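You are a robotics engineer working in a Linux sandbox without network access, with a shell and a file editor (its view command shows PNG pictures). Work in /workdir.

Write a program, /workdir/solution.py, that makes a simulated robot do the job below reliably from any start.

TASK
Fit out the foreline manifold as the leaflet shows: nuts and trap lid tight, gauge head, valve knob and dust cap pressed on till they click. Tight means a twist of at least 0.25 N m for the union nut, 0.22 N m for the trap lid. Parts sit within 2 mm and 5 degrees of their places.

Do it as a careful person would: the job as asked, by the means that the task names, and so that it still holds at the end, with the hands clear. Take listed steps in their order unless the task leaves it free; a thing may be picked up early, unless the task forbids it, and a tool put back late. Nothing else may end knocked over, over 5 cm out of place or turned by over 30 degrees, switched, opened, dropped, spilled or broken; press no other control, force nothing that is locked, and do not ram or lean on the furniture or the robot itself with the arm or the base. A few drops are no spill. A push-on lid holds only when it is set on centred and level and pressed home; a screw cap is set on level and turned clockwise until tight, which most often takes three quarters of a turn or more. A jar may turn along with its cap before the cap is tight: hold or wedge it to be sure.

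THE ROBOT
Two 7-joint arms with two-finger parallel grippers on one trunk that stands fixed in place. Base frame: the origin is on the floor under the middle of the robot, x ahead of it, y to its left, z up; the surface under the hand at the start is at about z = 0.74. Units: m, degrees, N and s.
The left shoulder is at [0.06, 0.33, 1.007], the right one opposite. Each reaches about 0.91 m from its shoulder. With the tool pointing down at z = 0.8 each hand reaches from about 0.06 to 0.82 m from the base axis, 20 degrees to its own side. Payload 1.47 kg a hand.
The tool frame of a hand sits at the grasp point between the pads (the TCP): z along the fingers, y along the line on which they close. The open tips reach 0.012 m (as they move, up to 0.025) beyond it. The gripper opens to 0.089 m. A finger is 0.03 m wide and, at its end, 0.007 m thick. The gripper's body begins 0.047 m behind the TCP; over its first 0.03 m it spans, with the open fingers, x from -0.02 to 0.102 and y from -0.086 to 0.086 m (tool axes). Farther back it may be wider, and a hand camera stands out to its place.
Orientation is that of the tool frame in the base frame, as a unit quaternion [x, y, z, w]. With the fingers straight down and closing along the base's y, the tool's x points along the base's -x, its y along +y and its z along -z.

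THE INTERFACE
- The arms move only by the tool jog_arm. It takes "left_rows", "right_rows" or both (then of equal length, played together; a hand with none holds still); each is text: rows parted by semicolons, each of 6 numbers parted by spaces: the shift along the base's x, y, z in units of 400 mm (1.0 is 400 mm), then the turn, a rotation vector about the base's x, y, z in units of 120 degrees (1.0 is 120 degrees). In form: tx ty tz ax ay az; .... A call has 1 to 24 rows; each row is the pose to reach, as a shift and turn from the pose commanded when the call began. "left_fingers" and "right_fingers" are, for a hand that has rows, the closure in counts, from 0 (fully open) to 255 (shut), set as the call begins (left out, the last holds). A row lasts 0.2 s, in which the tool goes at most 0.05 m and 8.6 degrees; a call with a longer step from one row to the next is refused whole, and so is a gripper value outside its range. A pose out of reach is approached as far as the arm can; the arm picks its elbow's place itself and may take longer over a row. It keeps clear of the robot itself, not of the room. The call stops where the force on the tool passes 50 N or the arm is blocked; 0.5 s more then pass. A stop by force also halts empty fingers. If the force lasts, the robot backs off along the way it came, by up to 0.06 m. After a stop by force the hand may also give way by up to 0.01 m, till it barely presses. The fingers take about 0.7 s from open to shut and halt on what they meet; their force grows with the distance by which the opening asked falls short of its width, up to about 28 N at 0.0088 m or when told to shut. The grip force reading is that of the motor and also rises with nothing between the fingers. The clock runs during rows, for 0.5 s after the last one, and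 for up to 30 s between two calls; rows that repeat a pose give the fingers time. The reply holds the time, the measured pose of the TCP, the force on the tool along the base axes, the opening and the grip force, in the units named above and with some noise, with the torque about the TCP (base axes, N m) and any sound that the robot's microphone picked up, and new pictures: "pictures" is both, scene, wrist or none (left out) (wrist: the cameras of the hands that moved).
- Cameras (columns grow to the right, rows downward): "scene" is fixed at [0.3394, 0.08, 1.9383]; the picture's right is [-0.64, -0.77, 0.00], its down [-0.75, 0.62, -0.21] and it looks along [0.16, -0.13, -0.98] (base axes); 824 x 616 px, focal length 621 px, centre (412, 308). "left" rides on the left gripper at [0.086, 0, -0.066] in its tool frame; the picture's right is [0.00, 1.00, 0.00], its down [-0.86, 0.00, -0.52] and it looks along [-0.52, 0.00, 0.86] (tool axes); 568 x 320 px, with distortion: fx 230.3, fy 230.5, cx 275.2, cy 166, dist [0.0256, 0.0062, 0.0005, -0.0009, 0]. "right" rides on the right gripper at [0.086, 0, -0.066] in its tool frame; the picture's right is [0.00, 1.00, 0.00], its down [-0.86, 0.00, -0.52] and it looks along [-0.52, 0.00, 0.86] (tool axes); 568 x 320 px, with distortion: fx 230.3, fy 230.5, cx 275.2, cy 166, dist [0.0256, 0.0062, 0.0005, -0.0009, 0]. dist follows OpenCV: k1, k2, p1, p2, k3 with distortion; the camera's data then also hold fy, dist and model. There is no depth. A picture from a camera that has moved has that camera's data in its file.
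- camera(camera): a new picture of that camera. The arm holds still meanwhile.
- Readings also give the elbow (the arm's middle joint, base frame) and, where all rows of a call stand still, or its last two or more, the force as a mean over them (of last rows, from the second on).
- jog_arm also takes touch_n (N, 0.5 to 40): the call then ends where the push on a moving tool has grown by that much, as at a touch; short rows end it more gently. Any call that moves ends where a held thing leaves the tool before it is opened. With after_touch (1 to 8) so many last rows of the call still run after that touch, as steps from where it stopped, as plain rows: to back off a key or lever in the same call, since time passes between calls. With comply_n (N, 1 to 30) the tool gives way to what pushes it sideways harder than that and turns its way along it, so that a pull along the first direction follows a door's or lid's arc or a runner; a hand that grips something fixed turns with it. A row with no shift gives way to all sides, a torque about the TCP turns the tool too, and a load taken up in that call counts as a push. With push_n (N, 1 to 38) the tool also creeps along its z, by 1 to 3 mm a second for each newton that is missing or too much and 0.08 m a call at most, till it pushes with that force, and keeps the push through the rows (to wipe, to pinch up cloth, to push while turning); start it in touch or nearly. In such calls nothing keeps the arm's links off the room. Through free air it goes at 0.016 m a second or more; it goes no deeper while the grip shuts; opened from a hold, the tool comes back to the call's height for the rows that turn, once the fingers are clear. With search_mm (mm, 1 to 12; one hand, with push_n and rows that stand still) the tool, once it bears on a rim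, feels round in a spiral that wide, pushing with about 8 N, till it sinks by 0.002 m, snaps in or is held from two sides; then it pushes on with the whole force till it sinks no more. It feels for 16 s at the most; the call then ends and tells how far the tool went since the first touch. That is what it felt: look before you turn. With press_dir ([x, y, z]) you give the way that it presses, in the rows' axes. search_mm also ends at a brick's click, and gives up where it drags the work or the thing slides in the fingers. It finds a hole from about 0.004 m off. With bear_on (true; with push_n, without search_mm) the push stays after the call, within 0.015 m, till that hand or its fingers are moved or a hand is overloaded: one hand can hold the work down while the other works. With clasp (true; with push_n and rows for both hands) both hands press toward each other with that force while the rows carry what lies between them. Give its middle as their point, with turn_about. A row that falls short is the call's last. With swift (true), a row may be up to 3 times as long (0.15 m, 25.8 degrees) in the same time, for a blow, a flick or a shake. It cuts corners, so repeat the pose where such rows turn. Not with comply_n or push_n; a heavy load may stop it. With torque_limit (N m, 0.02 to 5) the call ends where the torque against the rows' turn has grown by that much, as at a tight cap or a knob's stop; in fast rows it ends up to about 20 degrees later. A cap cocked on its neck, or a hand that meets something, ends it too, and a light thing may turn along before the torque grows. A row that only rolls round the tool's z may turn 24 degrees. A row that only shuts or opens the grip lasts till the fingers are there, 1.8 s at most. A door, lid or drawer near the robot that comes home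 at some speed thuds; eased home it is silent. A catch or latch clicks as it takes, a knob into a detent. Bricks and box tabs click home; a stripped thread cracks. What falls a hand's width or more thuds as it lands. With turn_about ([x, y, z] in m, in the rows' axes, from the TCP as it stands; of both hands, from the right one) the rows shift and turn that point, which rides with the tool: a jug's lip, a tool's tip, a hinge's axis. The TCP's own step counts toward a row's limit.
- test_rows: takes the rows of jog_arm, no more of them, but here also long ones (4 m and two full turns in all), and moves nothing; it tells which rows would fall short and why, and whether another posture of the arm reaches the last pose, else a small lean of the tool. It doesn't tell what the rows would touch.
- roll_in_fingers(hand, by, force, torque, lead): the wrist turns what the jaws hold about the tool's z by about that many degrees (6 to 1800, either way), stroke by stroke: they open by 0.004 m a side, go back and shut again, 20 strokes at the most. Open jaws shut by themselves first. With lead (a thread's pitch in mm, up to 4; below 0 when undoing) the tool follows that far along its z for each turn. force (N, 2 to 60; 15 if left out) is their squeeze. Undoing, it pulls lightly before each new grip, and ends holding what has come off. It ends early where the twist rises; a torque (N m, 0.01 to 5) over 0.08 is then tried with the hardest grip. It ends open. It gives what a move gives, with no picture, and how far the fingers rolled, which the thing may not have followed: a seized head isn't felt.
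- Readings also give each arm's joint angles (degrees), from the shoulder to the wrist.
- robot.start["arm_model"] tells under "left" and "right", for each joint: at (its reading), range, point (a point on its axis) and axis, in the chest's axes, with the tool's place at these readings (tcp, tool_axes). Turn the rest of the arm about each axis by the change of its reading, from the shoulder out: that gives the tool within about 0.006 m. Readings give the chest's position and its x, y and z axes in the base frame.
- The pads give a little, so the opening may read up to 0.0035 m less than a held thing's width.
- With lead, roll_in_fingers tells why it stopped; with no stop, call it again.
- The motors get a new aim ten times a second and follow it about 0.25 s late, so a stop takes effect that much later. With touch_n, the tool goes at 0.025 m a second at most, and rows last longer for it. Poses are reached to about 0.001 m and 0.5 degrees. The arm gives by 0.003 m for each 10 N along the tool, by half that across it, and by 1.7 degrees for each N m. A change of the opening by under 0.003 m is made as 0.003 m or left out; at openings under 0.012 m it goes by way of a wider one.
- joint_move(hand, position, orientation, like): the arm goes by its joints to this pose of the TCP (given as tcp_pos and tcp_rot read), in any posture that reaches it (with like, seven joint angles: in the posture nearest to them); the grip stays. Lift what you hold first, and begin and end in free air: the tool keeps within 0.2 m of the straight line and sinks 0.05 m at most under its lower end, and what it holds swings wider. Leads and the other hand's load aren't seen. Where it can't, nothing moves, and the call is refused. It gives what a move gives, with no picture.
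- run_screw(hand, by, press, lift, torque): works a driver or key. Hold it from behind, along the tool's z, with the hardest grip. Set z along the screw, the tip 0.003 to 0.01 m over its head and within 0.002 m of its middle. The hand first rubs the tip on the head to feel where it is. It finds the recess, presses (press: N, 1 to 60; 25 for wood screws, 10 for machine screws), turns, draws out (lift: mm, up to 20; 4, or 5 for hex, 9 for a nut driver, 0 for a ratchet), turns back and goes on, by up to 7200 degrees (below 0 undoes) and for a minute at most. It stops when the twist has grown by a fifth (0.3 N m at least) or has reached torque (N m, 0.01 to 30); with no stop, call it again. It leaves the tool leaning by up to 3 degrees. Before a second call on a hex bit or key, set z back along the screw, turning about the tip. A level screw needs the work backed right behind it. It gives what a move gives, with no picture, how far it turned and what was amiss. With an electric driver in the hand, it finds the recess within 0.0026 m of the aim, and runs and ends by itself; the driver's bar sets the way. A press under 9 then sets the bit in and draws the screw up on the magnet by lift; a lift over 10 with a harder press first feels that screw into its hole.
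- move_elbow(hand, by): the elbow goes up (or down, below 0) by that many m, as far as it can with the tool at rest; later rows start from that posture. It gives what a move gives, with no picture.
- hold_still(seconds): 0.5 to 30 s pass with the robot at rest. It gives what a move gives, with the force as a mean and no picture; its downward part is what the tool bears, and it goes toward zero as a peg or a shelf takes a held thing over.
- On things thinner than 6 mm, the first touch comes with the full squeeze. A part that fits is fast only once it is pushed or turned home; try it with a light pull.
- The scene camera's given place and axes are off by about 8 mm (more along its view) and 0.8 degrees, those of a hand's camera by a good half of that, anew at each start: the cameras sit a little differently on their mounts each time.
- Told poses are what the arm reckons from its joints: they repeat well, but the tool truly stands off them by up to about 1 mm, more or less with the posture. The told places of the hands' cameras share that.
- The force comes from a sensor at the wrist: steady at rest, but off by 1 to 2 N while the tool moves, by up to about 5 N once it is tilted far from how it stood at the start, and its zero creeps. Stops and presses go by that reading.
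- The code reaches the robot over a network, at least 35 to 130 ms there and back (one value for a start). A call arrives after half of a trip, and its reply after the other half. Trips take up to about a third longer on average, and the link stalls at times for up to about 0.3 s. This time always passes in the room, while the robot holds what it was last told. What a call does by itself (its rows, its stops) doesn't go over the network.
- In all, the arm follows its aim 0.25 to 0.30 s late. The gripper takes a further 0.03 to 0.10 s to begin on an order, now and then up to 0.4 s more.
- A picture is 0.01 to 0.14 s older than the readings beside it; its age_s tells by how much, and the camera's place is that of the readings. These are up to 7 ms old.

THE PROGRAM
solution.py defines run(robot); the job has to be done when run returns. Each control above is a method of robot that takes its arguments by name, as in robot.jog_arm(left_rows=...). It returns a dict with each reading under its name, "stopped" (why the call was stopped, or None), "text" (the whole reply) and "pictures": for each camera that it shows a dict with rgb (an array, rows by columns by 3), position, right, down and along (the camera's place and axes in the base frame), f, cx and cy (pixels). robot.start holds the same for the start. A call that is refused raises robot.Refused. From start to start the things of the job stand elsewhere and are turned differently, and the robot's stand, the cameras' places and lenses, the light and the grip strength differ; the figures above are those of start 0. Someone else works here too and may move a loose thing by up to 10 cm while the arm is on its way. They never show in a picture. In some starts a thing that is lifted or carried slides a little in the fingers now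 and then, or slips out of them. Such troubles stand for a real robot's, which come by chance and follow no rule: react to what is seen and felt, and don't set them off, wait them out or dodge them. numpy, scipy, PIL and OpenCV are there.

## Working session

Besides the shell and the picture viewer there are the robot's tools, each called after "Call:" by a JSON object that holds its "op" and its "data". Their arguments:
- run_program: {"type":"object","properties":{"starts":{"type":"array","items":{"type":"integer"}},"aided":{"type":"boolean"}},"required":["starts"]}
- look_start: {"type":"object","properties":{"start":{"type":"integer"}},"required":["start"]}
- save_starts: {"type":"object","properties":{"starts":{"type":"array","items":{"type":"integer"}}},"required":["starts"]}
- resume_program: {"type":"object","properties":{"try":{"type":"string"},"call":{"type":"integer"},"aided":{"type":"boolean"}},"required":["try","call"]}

Start 0 reads:
t: 0.0
left_tcp_pos: [0.3932, 0.5521, 1.0661]
left_tcp_rot: [-0.001, 1.0, 0.0, 0.0]
left_wrist_force: [0.0, 0.0, 0.0]
left_wrist_torque: [0.0, 0.0, 0.0]
left_grip_width: 0.0888
left_grasp_force: 0.2
left_joint angles: [-37.8, -15.3, 3.6, 116.5, 1.0, 78.7, 145.5]
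left_elbow: [0.0409, 0.311, 1.3031]
right_tcp_pos: [0.4105, -0.215, 1.0358]
right_tcp_rot: [0.0, 1.0, 0.001, 0.002]
right_wrist_force: [0.0, 0.0, 0.0]
right_wrist_torque: [0.0, 0.0, 0.0]
right_grip_width: 0.0888
right_grasp_force: 0.1
right_joint angles: [79.1, -35.3, -47.2, 125.6, -25.4, 80.8, -138.1]
right_elbow: [0.0709, -0.475, 1.2671]
chest position: [-0.0001, 0.0, 1.0068]
chest axes: [[1.0, -0.0002, 0.0], [0.0002, 1.0, 0.0], [0.0, 0.0, 1.0]]
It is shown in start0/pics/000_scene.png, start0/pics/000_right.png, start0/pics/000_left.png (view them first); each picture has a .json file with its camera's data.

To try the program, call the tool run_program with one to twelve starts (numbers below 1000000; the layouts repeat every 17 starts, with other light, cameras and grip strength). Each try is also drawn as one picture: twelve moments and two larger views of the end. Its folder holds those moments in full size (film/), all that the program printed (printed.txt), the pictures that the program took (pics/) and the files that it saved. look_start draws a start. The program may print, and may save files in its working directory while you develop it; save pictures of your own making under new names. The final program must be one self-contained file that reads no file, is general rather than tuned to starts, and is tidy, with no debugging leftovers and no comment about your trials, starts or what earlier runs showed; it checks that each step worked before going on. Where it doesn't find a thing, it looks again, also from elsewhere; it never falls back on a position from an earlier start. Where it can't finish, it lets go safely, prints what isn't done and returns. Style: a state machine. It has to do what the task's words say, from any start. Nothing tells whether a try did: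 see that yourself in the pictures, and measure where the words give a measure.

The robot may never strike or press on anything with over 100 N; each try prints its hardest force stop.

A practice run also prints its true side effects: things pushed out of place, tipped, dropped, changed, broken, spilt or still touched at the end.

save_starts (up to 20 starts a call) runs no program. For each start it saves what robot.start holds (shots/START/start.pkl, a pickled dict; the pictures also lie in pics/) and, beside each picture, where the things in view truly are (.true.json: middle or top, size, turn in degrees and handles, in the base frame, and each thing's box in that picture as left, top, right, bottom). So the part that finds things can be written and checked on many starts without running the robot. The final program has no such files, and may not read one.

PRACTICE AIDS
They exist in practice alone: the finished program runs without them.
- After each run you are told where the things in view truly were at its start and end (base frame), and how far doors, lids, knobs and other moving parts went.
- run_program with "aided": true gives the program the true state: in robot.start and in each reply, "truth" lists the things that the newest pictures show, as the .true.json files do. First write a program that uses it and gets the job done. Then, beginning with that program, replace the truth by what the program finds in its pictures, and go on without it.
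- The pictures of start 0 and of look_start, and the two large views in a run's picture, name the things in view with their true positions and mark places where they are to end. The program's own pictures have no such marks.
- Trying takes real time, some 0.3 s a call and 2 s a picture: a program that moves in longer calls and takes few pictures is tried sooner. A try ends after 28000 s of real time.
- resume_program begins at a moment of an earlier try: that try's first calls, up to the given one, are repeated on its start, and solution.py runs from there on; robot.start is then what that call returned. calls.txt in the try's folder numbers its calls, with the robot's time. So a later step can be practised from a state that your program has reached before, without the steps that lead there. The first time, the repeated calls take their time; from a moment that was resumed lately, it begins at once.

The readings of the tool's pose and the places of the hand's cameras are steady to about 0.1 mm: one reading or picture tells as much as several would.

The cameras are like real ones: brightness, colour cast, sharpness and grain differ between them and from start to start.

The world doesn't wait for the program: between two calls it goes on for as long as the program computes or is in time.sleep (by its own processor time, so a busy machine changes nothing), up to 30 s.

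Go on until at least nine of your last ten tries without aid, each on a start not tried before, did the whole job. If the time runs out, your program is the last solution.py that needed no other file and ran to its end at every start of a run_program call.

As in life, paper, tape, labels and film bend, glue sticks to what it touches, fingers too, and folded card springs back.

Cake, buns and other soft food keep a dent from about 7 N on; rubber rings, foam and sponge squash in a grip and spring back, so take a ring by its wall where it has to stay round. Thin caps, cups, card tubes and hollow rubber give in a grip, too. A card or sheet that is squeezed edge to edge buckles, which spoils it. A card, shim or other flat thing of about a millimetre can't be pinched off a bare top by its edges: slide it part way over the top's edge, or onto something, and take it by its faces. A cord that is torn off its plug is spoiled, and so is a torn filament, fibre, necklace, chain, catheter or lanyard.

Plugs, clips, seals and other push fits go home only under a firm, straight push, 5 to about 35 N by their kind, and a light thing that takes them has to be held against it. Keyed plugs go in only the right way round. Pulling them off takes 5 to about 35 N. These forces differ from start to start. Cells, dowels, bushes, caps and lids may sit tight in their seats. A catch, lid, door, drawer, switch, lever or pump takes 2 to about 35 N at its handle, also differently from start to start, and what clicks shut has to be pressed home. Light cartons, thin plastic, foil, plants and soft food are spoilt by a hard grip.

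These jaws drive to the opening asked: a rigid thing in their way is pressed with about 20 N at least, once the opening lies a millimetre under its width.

```bash
cd /workdir; ls -laR . | head -50; cat start0/pics/*.json; nproc; free -g; python3 -c "import cv2, scipy, numpy; print(cv2.__version__, scipy.__version__, numpy.__version__)"; pip list 2>/dev/null
```

```text
.:
total 16
drwxr-xr-x  4 agent agent 4096 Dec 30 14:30 .
drwxr-xr-x 22 root  root  4096 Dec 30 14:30 ..
drwxr-xr-x  2 agent agent 4096 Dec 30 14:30 pics
drwxr-xr-x  3 agent agent 4096 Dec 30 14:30 start0

./pics:
total 8
drwxr-xr-x 2 agent agent 4096 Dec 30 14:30 .
drwxr-xr-x 4 agent agent 4096 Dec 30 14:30 ..

./start0:
total 12
drwxr-xr-x 3 agent agent 4096 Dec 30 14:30 .
drwxr-xr-x 4 agent agent 4096 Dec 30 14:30 ..
drwxr-xr-x 2 agent agent 4096 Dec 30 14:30 pics

./start0/pics:
total 1260
drwxr-xr-x 2 agent agent   4096 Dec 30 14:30 .
drwxr-xr-x 3 agent agent   4096 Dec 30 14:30 ..
-rw-r--r-- 1 agent agent    273 Jan  1  1970 000_left.json
-rw-r--r-- 1 agent agent 231114 Jan  1  1970 000_left.png
-rw-r--r-- 1 agent agent    274 Jan  1  1970 000_right.json
-rw-r--r-- 1 agent agent 268605 Jan  1  1970 000_right.png
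-rw-r--r-- 1 agent agent    197 Jan  1  1970 000_scene.json
-rw-r--r-- 1 agent agent 764060 Jan  1  1970 000_scene.png
{"position": [0.3061, 0.5523, 1.1325], "right": [-0.0007, 1.0, 0.0006], "down": [0.8563, 0.0002, 0.5164], "along": [0.5164, 0.0009, -0.8563], "f": 230.3, "cx": 275.2, "cy": 166.0, "fy": 230.5, "dist": [0.0256, 0.0062, 0.0005, -0.0009, 0], "model": "radial", "age_s": 0.026}{"position": [0.3234, -0.215, 1.1014], "right": [-0.0003, 1.0, 0.0025], "down": [0.8552, -0.0011, 0.5184], "along": [0.5184, 0.0023, -0.8552], "f": 230.3, "cx": 275.2, "cy": 166.0, "fy": 230.5, "dist": [0.0256, 0.0062, 0.0005, -0.0009, 0], "model": "radial", "age_s": 0.046}{"position": [0.3394, 0.08, 1.9383], "right": [-0.6371, -0.7707, 0.0], "down": [-0.7541, 0.6234, -0.2065], "along": [0.1592, -0.1316, -0.9784], "f": 621.2, "cx": 412.0, "cy": 308.0, "age_s": 0.088}2
               total        used        free      shared  buff/cache   available
Mem:               3           0           3           0           0           3
Swap:              0           0           0
4.12.0 1.16.1 2.3.5
```

View /workdir/start0/pics/000_scene.png

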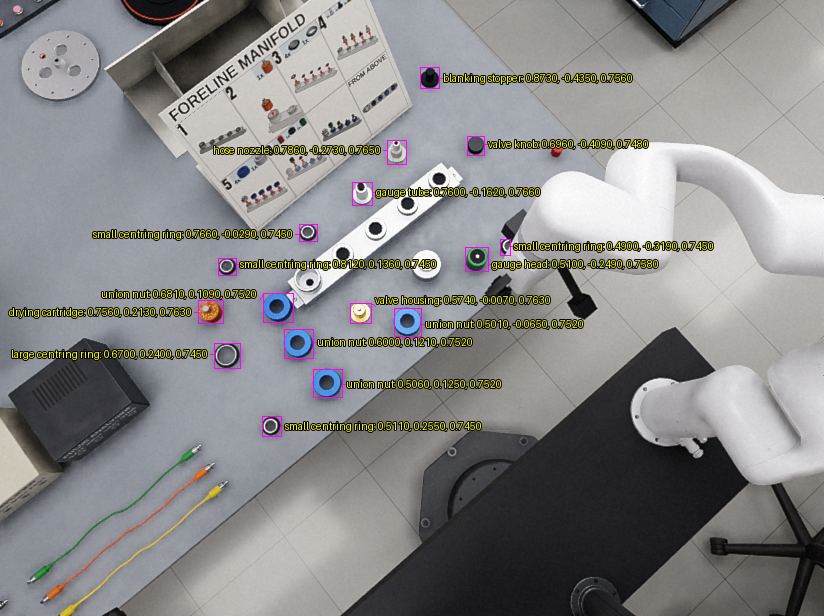

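View /workdir/start0/pics/000_right.png

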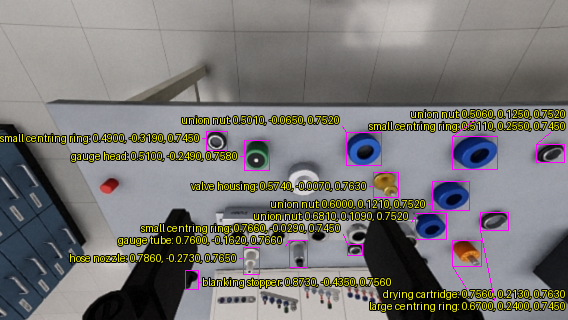

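View /workdir/start0/pics/000_left.png

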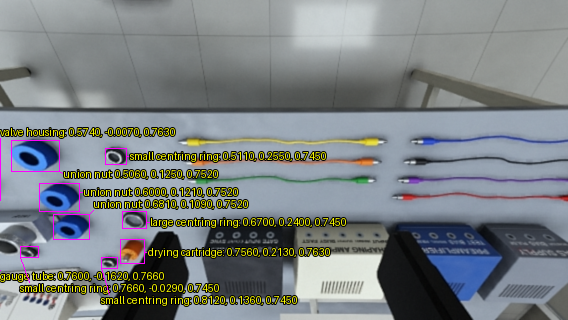

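Call:
{"op": "save_starts", "data": {"starts": [0,1,2,3,4,5,6,7,8,9,10,11,12,13,14,15,16]}}

```text
shots/0: start.pkl, pics/000_scene.true.json, pics/000_right.true.json, pics/000_left.true.json
shots/1: start.pkl, pics/000_scene.true.json, pics/000_right.true.json, pics/000_left.true.json
shots/2: start.pkl, pics/000_scene.true.json, pics/000_right.true.json, pics/000_left.true.json
shots/3: start.pkl, pics/000_scene.true.json, pics/000_right.true.json, pics/000_left.true.json
shots/4: start.pkl, pics/000_scene.true.json, pics/000_right.true.json, pics/000_left.true.json
shots/5: start.pkl, pics/000_scene.true.json, pics/000_right.true.json, pics/000_left.true.json
shots/6: start.pkl, pics/000_scene.true.json, pics/000_right.true.json, pics/000_left.true.json
shots/7: start.pkl, pics/000_scene.true.json, pics/000_right.true.json, pics/000_left.true.json
shots/8: start.pkl, pics/000_scene.true.json, pics/000_right.true.json, pics/000_left.true.json
shots/9: start.pkl, pics/000_scene.true.json, pics/000_right.true.json, pics/000_left.true.json
shots/10: start.pkl, pics/000_scene.true.json, pics/000_right.true.json, pics/000_left.true.json
shots/11: start.pkl, pics/000_scene.true.json, pics/000_right.true.json, pics/000_left.true.json
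shots/12: start.pkl, pics/000_scene.true.json, pics/000_right.true.json, pics/000_left.true.json
shots/13: start.pkl, pics/000_scene.true.json, pics/000_right.true.json, pics/000_left.true.json
shots/14: start.pkl, pics/000_scene.true.json, pics/000_right.true.json, pics/000_left.true.json
shots/15: start.pkl, pics/000_scene.true.json, pics/000_right.true.json, pics/000_left.true.json
shots/16: start.pkl, pics/000_scene.true.json, pics/000_right.true.json, pics/000_left.true.json
```

```bash
cd /workdir; ls shots/0 shots/0/pics; cat shots/0/pics/000_scene.true.json; echo; python3 -c "
import pickle
d=pickle.load(open('shots/0/start.pkl','rb'))
for k,v in d.items():
    if k=='pictures':
        for c,p in v.items(): print(c,{a:(b.shape if hasattr(b,'shape') and a=='rgb' else b) for a,b in p.items()})
    else: print(k,':',v)
"
```

```text
shots/0:
pics
start.pkl

shots/0/pics:
000_left.json
000_left.png
000_left.true.json
000_right.json
000_right.png
000_right.true.json
000_scene.json
000_scene.png
000_scene.true.json
{"time_s": 0.0, "things": [{"name": "small centring ring", "centre": [0.511, 0.255, 0.745], "size": [0.035, 0.035, 0.011], "yaw": -144.0, "tilt": 0, "foot_top_z": [0.74, 0.751], "box": [262, 416, 281, 436]}, {"name": "gauge tube", "centre": [0.76, -0.162, 0.766], "size": [0.04, 0.04, 0.052], "yaw": -23.0, "tilt": 0, "foot_top_z": [0.74, 0.792], "box": [352, 182, 372, 205]}, {"name": "small centring ring", "centre": [0.766, -0.029, 0.745], "size": [0.035, 0.035, 0.011], "yaw": 54.0, "tilt": 0, "foot_top_z": [0.74, 0.751], "box": [299, 224, 317, 241]}, {"name": "valve housing", "centre": [0.574, -0.007, 0.763], "size": [0.04, 0.04, 0.046], "yaw": -149.0, "tilt": 0, "foot_top_z": [0.74, 0.786], "box": [350, 303, 371, 323]}, {"name": "small centring ring", "centre":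 [0.49, -0.319, 0.745], "size": [0.035, 0.035, 0.011], "yaw": 146.0, "tilt": 0, "foot_top_z": [0.74, 0.751], "box": [500, 239, 510, 255]}, {"name": "blanking stopper", "centre": [0.873, -0.435, 0.756], "size": [0.04, 0.04, 0.032], "yaw": 163.0, "tilt": 0, "foot_top_z": [0.74, 0.772], "box": [420, 67, 439, 88]}, {"name": "small centring ring", "centre": [0.812, 0.136, 0.745], "size": [0.035, 0.035, 0.011], "yaw": 20.0, "tilt": 0, "foot_top_z": [0.74, 0.751], "box": [218, 258, 236, 275]}, {"name": "hose nozzle", "centre": [0.786, -0.273, 0.765], "size": [0.04, 0.04, 0.051], "yaw": 32.0, "tilt": 0, "foot_top_z": [0.74, 0.791], "box": [387, 140, 406, 164]}, {"name": "drying cartridge", "centre": [0.756, 0.213, 0.763], "size": [0.039, 0.039, 0.047], "yaw": 0.0, "tilt": 0, "foot_top_z": [0.74, 0.787], "box": [198, 300, 223, 323]}, {"name": "large centring ring", "centre": [0.67, 0.24, 0.745], "size": [0.049, 0.049, 0.011], "yaw": 176.0, "tilt": 0, "foot_top_z": [0.74, 0.751], "box": [214, 343, 240, 368]}, {"name": "union nut", "centre": [0.681, 0.109, 0.752], "size": [0.052, 0.052, 0.024], "yaw": -176.0, "tilt": 0, "foot_top_z": [0.74, 0.764], "box": [263, 293, 293, 322]}, {"name": "union nut", "centre": [0.506, 0.125, 0.752], "size": [0.052, 0.052, 0.024], "yaw": -63.0, "tilt": 0, "foot_top_z": [0.74, 0.764], "box": [313, 369, 342, 397]}, {"name": "union nut", "centre": [0.501, -0.065, 0.752], "size": [0.052, 0.052, 0.024], "yaw": -96.0, "tilt": 0, "foot_top_z": [0.74, 0.764], "box": [394, 308, 421, 336]}, {"name": "union nut", "centre": [0.6, 0.121, 0.752], "size": [0.052, 0.052, 0.024], "yaw": 167.0, "tilt": 0, "foot_top_z": [0.74, 0.764], "box": [284, 329, 313, 358]}, {"name": "gauge head", "centre": [0.51, -0.249, 0.758], "size": [0.04, 0.04, 0.036], "yaw": 42.0, "tilt":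 0, "foot_top_z": [0.74, 0.776], "box": [465, 247, 488, 271]}, {"name": "valve knob", "centre": [0.696, -0.409, 0.748], "size": [0.034, 0.034, 0.016], "yaw": 164.0, "tilt": 0, "foot_top_z": [0.74, 0.756], "box": [467, 136, 484, 155]}]}
stopped : None
text : t: 0.0
left_tcp_pos: [0.3932, 0.5521, 1.0661]
left_tcp_rot: [-0.001, 1.0, 0.0, 0.0]
left_wrist_force: [0.0, 0.0, 0.0]
left_wrist_torque: [0.0, 0.0, 0.0]
left_grip_width: 0.0888
left_grasp_force: 0.2
left_joint angles: [-37.8, -15.3, 3.6, 116.5, 1.0, 78.7, 145.5]
left_elbow: [0.0409, 0.311, 1.3031]
right_tcp_pos: [0.4105, -0.215, 1.0358]
right_tcp_rot: [0.0, 1.0, 0.001, 0.002]
right_wrist_force: [0.0, 0.0, 0.0]
right_wrist_torque: [0.0, 0.0, 0.0]
right_grip_width: 0.0888
right_grasp_force: 0.1
right_joint angles: [79.1, -35.3, -47.2, 125.6, -25.4, 80.8, -138.1]
right_elbow: [0.0709, -0.475, 1.2671]
chest position: [-0.0001, 0.0, 1.0068]
chest axes: [[1.0, -0.0002, 0.0], [0.0002, 1.0, 0.0], [0.0, 0.0, 1.0]]
t : 0.0
left_tcp_pos : [0.3932, 0.5521, 1.0661]
left_tcp_rot : [-0.001, 1.0, 0.0, 0.0]
left_wrist_force : [0.0, 0.0, 0.0]
left_wrist_torque : [0.0, 0.0, 0.0]
left_grip_width : 0.0888
left_grasp_force : 0.2
left_joint angles : [-37.8, -15.3, 3.6, 116.5, 1.0, 78.7, 145.5]
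left_elbow : [0.0409, 0.311, 1.3031]
right_tcp_pos : [0.4105, -0.215, 1.0358]
right_tcp_rot : [0.0, 1.0, 0.001, 0.002]
right_wrist_force : [0.0, 0.0, 0.0]
right_wrist_torque : [0.0, 0.0, 0.0]
right_grip_width : 0.0888
right_grasp_force : 0.1
right_joint angles : [79.1, -35.3, -47.2, 125.6, -25.4, 80.8, -138.1]
right_elbow : [0.0709, -0.475, 1.2671]
chest position : [-0.0001, 0.0, 1.0068]
chest axes : [[1.0, -0.0002, 0.0], [0.0002, 1.0, 0.0], [0.0, 0.0, 1.0]]
scene {'position': array([0.3394, 0.08  , 1.9383]), 'right': array([-0.6371, -0.7707,  0.    ]), 'down': array([-0.7541,  0.6234, -0.2065]), 'along': array([ 0.1592, -0.1316, -0.9784]), 'f': 621.2, 'cx': 412.0, 'cy': 308.0, 'age_s': 0.088, 'rgb': (616, 824, 3)}
right {'position': array([ 0.3234, -0.215 ,  1.1014]), 'right': array([-3.0e-04,  1.0e+00,  2.5e-03]), 'down': array([ 0.8552, -0.0011,  0.5184]), 'along': array([ 0.5184,  0.0023, -0.8552]), 'f': 230.3, 'cx': 275.2, 'cy': 166.0, 'fy': 230.5, 'dist': array([ 0.0256,  0.0062,  0.0005, -0.0009,  0.    ]), 'model': 'radial', 'age_s': 0.046, 'rgb': (320, 568, 3)}
left {'position': array([0.3061, 0.5523, 1.1325]), 'right': array([-7.e-04,  1.e+00,  6.e-04]), 'down': array([8.563e-01, 2.000e-04, 5.164e-01]), 'along': array([ 0.5164,  0.0009, -0.8563]), 'f': 230.3, 'cx': 275.2, 'cy': 166.0, 'fy': 230.5, 'dist': array([ 0.0256,  0.0062,  0.0005, -0.0009,  0.    ]), 'model': 'radial', 'age_s': 0.026, 'rgb': (320, 568, 3)}
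arm_model : {'left': {'at': [-37.83, -15.33, 3.56, 116.52, 0.96, 78.75, 145.49], 'range': [[-175.0, 175.0], [-116.0, 118.0], [-175.0, 175.0], [-3.0, 181.0], [-175.0, 175.0], [-95.0, 178.0], [-175.0, 175.0]], 'point': [[0.06, 0.33, 0.0], [0.06, 0.33, 0.0], [-0.0012, 0.2825, 0.2826], [0.0407, 0.3109, 0.2964], [0.3305, 0.5091, 0.3058], [0.3305, 0.5091, 0.3058], [0.3931, 0.5523, 0.2089]], 'axis': [[0.0, 0.0, -1.0], [-0.6133, 0.7898, 0.0], [0.2088, 0.1621, -0.9644], [-0.5648, 0.825, 0.0164], [-0.8076, -0.5568, 0.1945], [-0.5676, 0.8233, 0.0], [-0.0005, -0.0004, 1.0]], 'slides': [False, False, False, False, False, False, False], 'tcp': [0.3932, 0.5523, 0.0591], 'tool_axes': [[-1.0, -0.0013, -0.0005], [-0.0013, 1.0, 0.0004], [0.0005, 0.0004, -1.0]]}, 'right': {'at': [79.06, -35.26, -47.18, 125.61, -25.39, 80.79, -138.13], 'range': [[-175.0, 175.0], [-116.0, 118.0], [-175.0, 175.0], [-3.0, 181.0], [-175.0, 175.0], [-95.0, 178.0], [-175.0, 175.0]], 'point': [[0.06, -0.33, 0.0], [0.06, -0.33, 0.0], [0.0279, -0.4961, 0.2392], [0.0712, -0.4748, 0.2598], [0.3533, -0.2662, 0.2754], [0.3533, -0.2662, 0.2754], [0.4101, -0.2152, 0.1787]], 'axis': [[0.0, 0.0, 1.0], [-0.9818, 0.1898, 0.0], [-0.1096, -0.5669, 0.8165], [-0.5536, 0.717, 0.4235], [0.735, 0.6598, -0.1564], [-0.668, 0.7441, -0.0001], [0.0028, 0.0024, -1.0]], 'slides': [False, False, False, False, False, False, False], 'tcp': [0.4105, -0.2149, 0.0289], 'tool_axes': [[-1.0, -0.0009, -0.0028], [-0.0009, 1.0, 0.0024], [0.0028, 0.0024, -1.0]]}}
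```

View /workdir/shots/0/pics/000_scene.png

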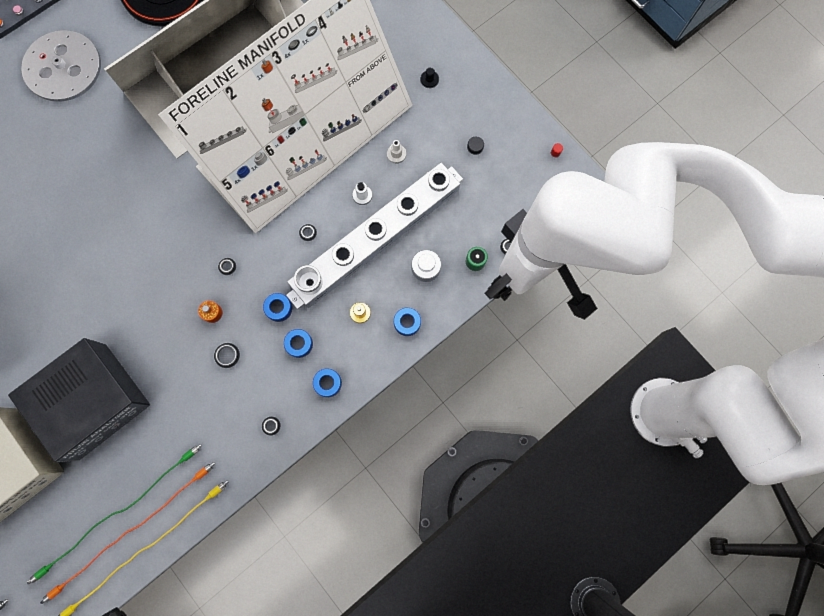

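```bash
cd /workdir; python3 -c "
import json,pickle
import numpy as np
from PIL import Image
for s in range(17):
    names={}
    for c in ['scene','left','right']:
        t=json.load(open(f'shots/{s}/pics/000_{c}.true.json'))
        for th in t['things']:
            names[(th['name'],tuple(th['centre']))]=th
    d=pickle.load(open(f'shots/{s}/start.pkl','rb'))
    print(s,len(names),d['left_tcp_pos'],d['right_tcp_pos'],d['pictures']['scene']['position'],d['pictures']['scene']['along'],d['pictures']['scene']['f'], d['pictures']['left']['f'])
    if s<3:
      for k,th in names.items(): print('   ',th)
for g in range(0,17,4):
    ims=[Image.open(f'shots/{s}/pics/000_scene.png') for s in range(g,min(g+4,17))]
    W=Image.new('RGB',(824*2,616*2))
    for i,im in enumerate(ims): W.paste(im,((i%2)*824,(i//2)*616))
    W.save(f'/tmp/m{g}.png')
"
```

```text
0 16 [0.3932, 0.5521, 1.0661] [0.4105, -0.215, 1.0358] [0.3394 0.08   1.9383] [ 0.1592 -0.1316 -0.9784] 621.2 230.3
    {'name': 'small centring ring', 'centre': [0.511, 0.255, 0.745], 'size': [0.035, 0.035, 0.011], 'yaw': -144.0, 'tilt': 0, 'foot_top_z': [0.74, 0.751], 'box': [536, 144, 564, 162]}
    {'name': 'gauge tube', 'centre': [0.76, -0.162, 0.766], 'size': [0.04, 0.04, 0.052], 'yaw': -23.0, 'tilt': 0, 'foot_top_z': [0.74, 0.792], 'box': [289, 240, 307, 267]}
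    {'name': 'small centring ring', 'centre': [0.766, -0.029, 0.745], 'size': [0.035, 0.035, 0.011], 'yaw': 54.0, 'tilt': 0, 'foot_top_z': [0.74, 0.751], 'box': [347, 244, 362, 255]}
    {'name': 'valve housing', 'centre': [0.574, -0.007, 0.763], 'size': [0.04, 0.04, 0.046], 'yaw': -149.0, 'tilt': 0, 'foot_top_z': [0.74, 0.786], 'box': [373, 172, 398, 197]}
    {'name': 'small centring ring', 'centre': [0.49, -0.319, 0.745], 'size': [0.035, 0.035, 0.011], 'yaw': 146.0, 'tilt': 0, 'foot_top_z': [0.74, 0.751], 'box': [206, 131, 227, 150]}
    {'name': 'blanking stopper', 'centre': [0.873, -0.435, 0.756], 'size': [0.04, 0.04, 0.032], 'yaw': 163.0, 'tilt': 0, 'foot_top_z': [0.74, 0.772], 'box': [185, 270, 198, 289]}
    {'name': 'small centring ring', 'centre': [0.812, 0.136, 0.745], 'size': [0.035, 0.035, 0.011], 'yaw': 20.0, 'tilt': 0, 'foot_top_z': [0.74, 0.751]}
    {'name': 'hose nozzle', 'centre': [0.786, -0.273, 0.765], 'size': [0.04, 0.04, 0.051], 'yaw': 32.0, 'tilt': 0, 'foot_top_z': [0.74, 0.791], 'box': [243, 247, 259, 274]}
    {'name': 'drying cartridge', 'centre': [0.756, 0.213, 0.763], 'size': [0.039, 0.039, 0.047], 'yaw': 0.0, 'tilt': 0, 'foot_top_z': [0.74, 0.787], 'box': [452, 240, 481, 266]}
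    {'name': 'large centring ring', 'centre': [0.67, 0.24, 0.745], 'size': [0.049, 0.049, 0.011], 'yaw': 176.0, 'tilt': 0, 'foot_top_z': [0.74, 0.751], 'box': [480, 212, 508, 230]}
    {'name': 'union nut', 'centre': [0.681, 0.109, 0.752], 'size': [0.052, 0.052, 0.024], 'yaw': -176.0, 'tilt': 0, 'foot_top_z': [0.74, 0.764], 'box': [415, 213, 446, 239]}
    {'name': 'union nut', 'centre': [0.506, 0.125, 0.752], 'size': [0.052, 0.052, 0.024], 'yaw': -63.0, 'tilt': 0, 'foot_top_z': [0.74, 0.764], 'box': [452, 136, 497, 169]}
    {'name': 'union nut', 'centre': [0.501, -0.065, 0.752], 'size': [0.052, 0.052, 0.024], 'yaw': -96.0, 'tilt': 0, 'foot_top_z': [0.74, 0.764], 'box': [346, 132, 381, 165]}
    {'name': 'union nut', 'centre': [0.6, 0.121, 0.752], 'size': [0.052, 0.052, 0.024], 'yaw': 167.0, 'tilt': 0, 'foot_top_z': [0.74, 0.764], 'box': [432, 181, 469, 210]}
    {'name': 'gauge head', 'centre': [0.51, -0.249, 0.758], 'size': [0.04, 0.04, 0.036], 'yaw': 42.0, 'tilt': 0, 'foot_top_z': [0.74, 0.776], 'box': [244, 140, 269, 170]}
    {'name': 'valve knob', 'centre': [0.696, -0.409, 0.748], 'size': [0.034, 0.034, 0.016], 'yaw': 164.0, 'tilt': 0, 'foot_top_z': [0.74, 0.756]}
1 16 [0.4594, 0.2629, 1.0077] [0.5051, -0.0711, 1.0401] [0.1325 0.0434 1.8135] [ 0.3002  0.0103 -0.9538] 784.4 230.3
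    {'name': 'small centring ring', 'centre': [0.38, 0.049, 0.745], 'size': [0.035, 0.035, 0.011], 'yaw': -70.0, 'tilt': 0, 'foot_top_z': [0.74, 0.751], 'box': [354, -2, 375, 5]}
    {'name': 'gauge tube', 'centre': [0.429, -0.098, 0.766], 'size': [0.04, 0.04, 0.052], 'yaw': -109.0, 'tilt': 0, 'foot_top_z': [0.74, 0.792], 'box': [237, 16, 266, 51]}
    {'name': 'small centring ring', 'centre': [0.661, 0.209, 0.745], 'size': [0.035, 0.035, 0.011], 'yaw': 48.0, 'tilt': 0, 'foot_top_z': [0.74, 0.751], 'box': [410, 166, 430, 182]}
    {'name': 'valve housing', 'centre': [0.547, -0.291, 0.763], 'size': [0.04, 0.04, 0.046], 'yaw': 36.0, 'tilt': 0, 'foot_top_z': [0.74, 0.786], 'box': [118, 104, 151, 131]}
    {'name': 'small centring ring', 'centre': [0.67, 0.039, 0.745], 'size': [0.035, 0.035, 0.011], 'yaw': 127.0, 'tilt': 0, 'foot_top_z': [0.74, 0.751], 'box': [320, 171, 339, 187]}
    {'name': 'blanking stopper', 'centre': [0.671, -0.102, 0.756], 'size': [0.04, 0.04, 0.032], 'yaw': -172.0, 'tilt': 0, 'foot_top_z': [0.74, 0.772], 'box': [246, 169, 267, 192]}
    {'name': 'small centring ring', 'centre': [0.493, 0.09, 0.745], 'size': [0.035, 0.035, 0.011], 'yaw': 104.0, 'tilt': 0, 'foot_top_z': [0.74, 0.751], 'box': [365, 69, 390, 95]}
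    {'name': 'hose nozzle', 'centre': [0.432, -0.259, 0.765], 'size': [0.04, 0.04, 0.051], 'yaw': -135.0, 'tilt': 0, 'foot_top_z': [0.74, 0.791], 'box': [107, 17, 151, 52]}
    {'name': 'drying cartridge', 'centre': [0.405, 0.357, 0.763], 'size': [0.039, 0.039, 0.047], 'yaw': 16.0, 'tilt': 0, 'foot_top_z': [0.74, 0.787]}
    {'name': 'large centring ring', 'centre': [0.494, 0.351, 0.745], 'size': [0.049, 0.049, 0.011], 'yaw': 124.0, 'tilt': 0, 'foot_top_z': [0.74, 0.751], 'box': [537, 60, 583, 97]}
    {'name': 'union nut', 'centre': [0.436, 0.249, 0.752], 'size': [0.052, 0.052, 0.024], 'yaw': -119.0, 'tilt': 0, 'foot_top_z': [0.74, 0.764], 'box': [482, 10, 546, 60]}
    {'name': 'union nut', 'centre': [0.752, 0.382, 0.752], 'size': [0.052, 0.052, 0.024], 'yaw': -123.0, 'tilt': 0, 'foot_top_z': [0.74, 0.764], 'box': [475, 200, 515, 227]}
    {'name': 'union nut', 'centre': [0.477, 0.161, 0.752], 'size': [0.052, 0.052, 0.024], 'yaw': -146.0, 'tilt': 0, 'foot_top_z': [0.74, 0.764], 'box': [408, 50, 457, 92]}
    {'name': 'union nut', 'centre': [0.339, -0.044, 0.752], 'size': [0.052, 0.052, 0.024], 'yaw': 50.0, 'tilt': 0, 'foot_top_z': [0.74, 0.764]}
    {'name': 'gauge head', 'centre': [0.461, 0.007, 0.758], 'size': [0.04, 0.04, 0.036], 'yaw': 116.0, 'tilt': 0, 'foot_top_z': [0.74, 0.776], 'box': [311, 44, 345, 78]}
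    {'name': 'valve knob', 'centre': [0.374, -0.171, 0.748], 'size': [0.034, 0.034, 0.016], 'yaw': -133.0, 'tilt': 0, 'foot_top_z': [0.74, 0.756]}
2 16 [0.2853, 0.661, 1.0298] [0.4524, -0.0997, 1.0532] [0.1949 0.2521 1.8927] [ 0.2074 -0.1146 -0.9715] 705.7 230.3
    {'name': 'small centring ring', 'centre': [0.428, 0.233, 0.745], 'size': [0.035, 0.035, 0.011], 'yaw': 134.0, 'tilt': 0, 'foot_top_z': [0.74, 0.751], 'box': [485, 58, 516, 84]}
    {'name': 'gauge tube', 'centre': [0.409, -0.179, 0.766], 'size': [0.04, 0.04, 0.052], 'yaw': -93.0, 'tilt': 0, 'foot_top_z': [0.74, 0.792], 'box': [206, 43, 235, 73]}
    {'name': 'small centring ring', 'centre': [0.339, 0.488, 0.745], 'size': [0.035, 0.035, 0.011], 'yaw': -99.0, 'tilt': 0, 'foot_top_z': [0.74, 0.751]}
    {'name': 'valve housing', 'centre': [0.338, -0.27, 0.763], 'size': [0.04, 0.04, 0.046], 'yaw': 98.0, 'tilt': 0, 'foot_top_z': [0.74, 0.786], 'box': [122, -4, 162, 17]}
    {'name': 'small centring ring', 'centre': [0.644, -0.078, 0.745], 'size': [0.035, 0.035, 0.011], 'yaw': 103.0, 'tilt': 0, 'foot_top_z': [0.74, 0.751], 'box': [277, 180, 294, 195]}
    {'name': 'blanking stopper', 'centre': [0.458, -0.308, 0.756], 'size': [0.04, 0.04, 0.032], 'yaw': 121.0, 'tilt': 0, 'foot_top_z': [0.74, 0.772], 'box': [127, 78, 158, 104]}
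    {'name': 'small centring ring', 'centre': [0.625, 0.229, 0.745], 'size': [0.035, 0.035, 0.011], 'yaw': 0.0, 'tilt': 0, 'foot_top_z': [0.74, 0.751], 'box': [434, 173, 455, 189]}
    {'name': 'hose nozzle', 'centre': [0.607, 0.075, 0.765], 'size': [0.04, 0.04, 0.051], 'yaw': 36.0, 'tilt': 0, 'foot_top_z': [0.74, 0.791], 'box': [354, 162, 379, 189]}
    {'name': 'drying cartridge', 'centre': [0.584, 0.361, 0.763], 'size': [0.039, 0.039, 0.047], 'yaw': -50.0, 'tilt': 0, 'foot_top_z': [0.74, 0.787], 'box': [514, 152, 559, 179]}
    {'name': 'large centring ring', 'centre': [0.414, 0.422, 0.745], 'size': [0.049, 0.049, 0.011], 'yaw': 93.0, 'tilt': 0, 'foot_top_z': [0.74, 0.751]}
    {'name': 'union nut', 'centre': [0.354, 0.332, 0.752], 'size': [0.052, 0.052, 0.024], 'yaw': 114.0, 'tilt': 0, 'foot_top_z': [0.74, 0.764]}
    {'name': 'union nut', 'centre': [0.516, 0.497, 0.752], 'size': [0.052, 0.052, 0.024], 'yaw': -163.0, 'tilt': 0, 'foot_top_z': [0.74, 0.764]}
    {'name': 'union nut', 'centre': [0.287, 0.149, 0.752], 'size': [0.052, 0.052, 0.024], 'yaw': -170.0, 'tilt': 0, 'foot_top_z': [0.74, 0.764]}
    {'name': 'union nut', 'centre': [0.405, 0.131, 0.752], 'size': [0.052, 0.052, 0.024], 'yaw': -148.0, 'tilt': 0, 'foot_top_z': [0.74, 0.764], 'box': [413, 33, 465, 78]}
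    {'name': 'gauge head', 'centre': [0.4, -0.015, 0.758], 'size': [0.04, 0.04, 0.036], 'yaw': 77.0, 'tilt': 0, 'foot_top_z': [0.74, 0.776], 'box': [319, 36, 353, 71]}
    {'name': 'valve knob', 'centre': [0.342, -0.205, 0.748], 'size': [0.034, 0.034, 0.016], 'yaw': -103.0, 'tilt': 0, 'foot_top_z': [0.74, 0.756], 'box': [179, -2, 209, 18]}
3 16 [0.3947, 0.2412, 1.0814] [0.3822, -0.0857, 1.0629] [ 0.3886 -0.6284  1.6639] [ 0.1318  0.5653 -0.8143] 631.5 230.3
4 16 [0.3678, 0.1342, 1.0798] [0.4195, -0.1951, 1.057] [ 0.4029 -0.0154  1.8415] [ 0.1447  0.0314 -0.989 ] 650.9 230.3
5 16 [0.4257, 0.1815, 1.0815] [0.4222, -0.1901, 1.0612] [ 0.077  -0.1923  2.125 ] [ 0.3422  0.0883 -0.9355] 846.2 230.3
6 16 [0.4344, 0.1572, 1.0381] [0.4094, -0.2152, 1.0256] [ 0.1754 -0.43    2.1079] [ 0.2675  0.2407 -0.933 ] 846.2 230.3
7 16 [0.4267, 0.1794, 1.0089] [0.4159, -0.203, 1.0207] [ 0.3763 -0.1487  1.8259] [ 0.187   0.1174 -0.9753] 738.7 230.3
8 16 [0.3772, 0.2671, 1.0693] [0.3837, -0.0787, 1.0963] [ 0.025  -0.7771  1.4397] [ 0.4003  0.6336 -0.662 ] 685.8 230.3
9 16 [0.3802, 0.2632, 1.1143] [0.4373, -0.1528, 1.0524] [ 0.1144 -0.0435  1.7513] [ 0.3713  0.0765 -0.9254] 684.7 230.3
10 16 [0.4537, 0.0915, 1.0254] [0.4654, -0.3184, 1.0347] [ 0.1375 -0.3629  2.1276] [ 0.3027  0.2486 -0.9201] 846.2 230.3
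11 16 [0.3721, 0.274, 1.1017] [0.4805, -0.1197, 1.0365] [ 0.2511 -0.0748  1.7809] [ 0.2765  0.164  -0.9469] 796.4 230.3
12 16 [0.3878, 0.2521, 1.0547] [0.4475, -0.1178, 1.0424] [ 0.1017 -0.2874  2.0952] [ 0.3208  0.2239 -0.9203] 846.2 230.3
13 16 [0.3799, 0.0956, 1.0936] [0.3895, -0.2499, 1.0992] [ 0.3716 -0.1577  1.8012] [ 0.1878  0.0188 -0.982 ] 735.2 230.3
14 16 [0.4629, -0.0092, 1.0596] [0.3798, -0.4937, 1.081] [ 0.308  -0.1279  1.7514] [ 0.2202 -0.2778 -0.9351] 755.7 230.3
15 16 [0.3809, 0.263, 1.114] [0.3805, -0.0914, 1.1016] [ 0.3511 -0.1485  1.8167] [ 0.2402  0.1829 -0.9534] 678.7 230.3
16 16 [0.3616, 0.1487, 1.0919] [0.4075, -0.2191, 1.0421] [0.25   0.2729 2.1084] [ 0.2446 -0.2275 -0.9426] 846.2 230.3
```

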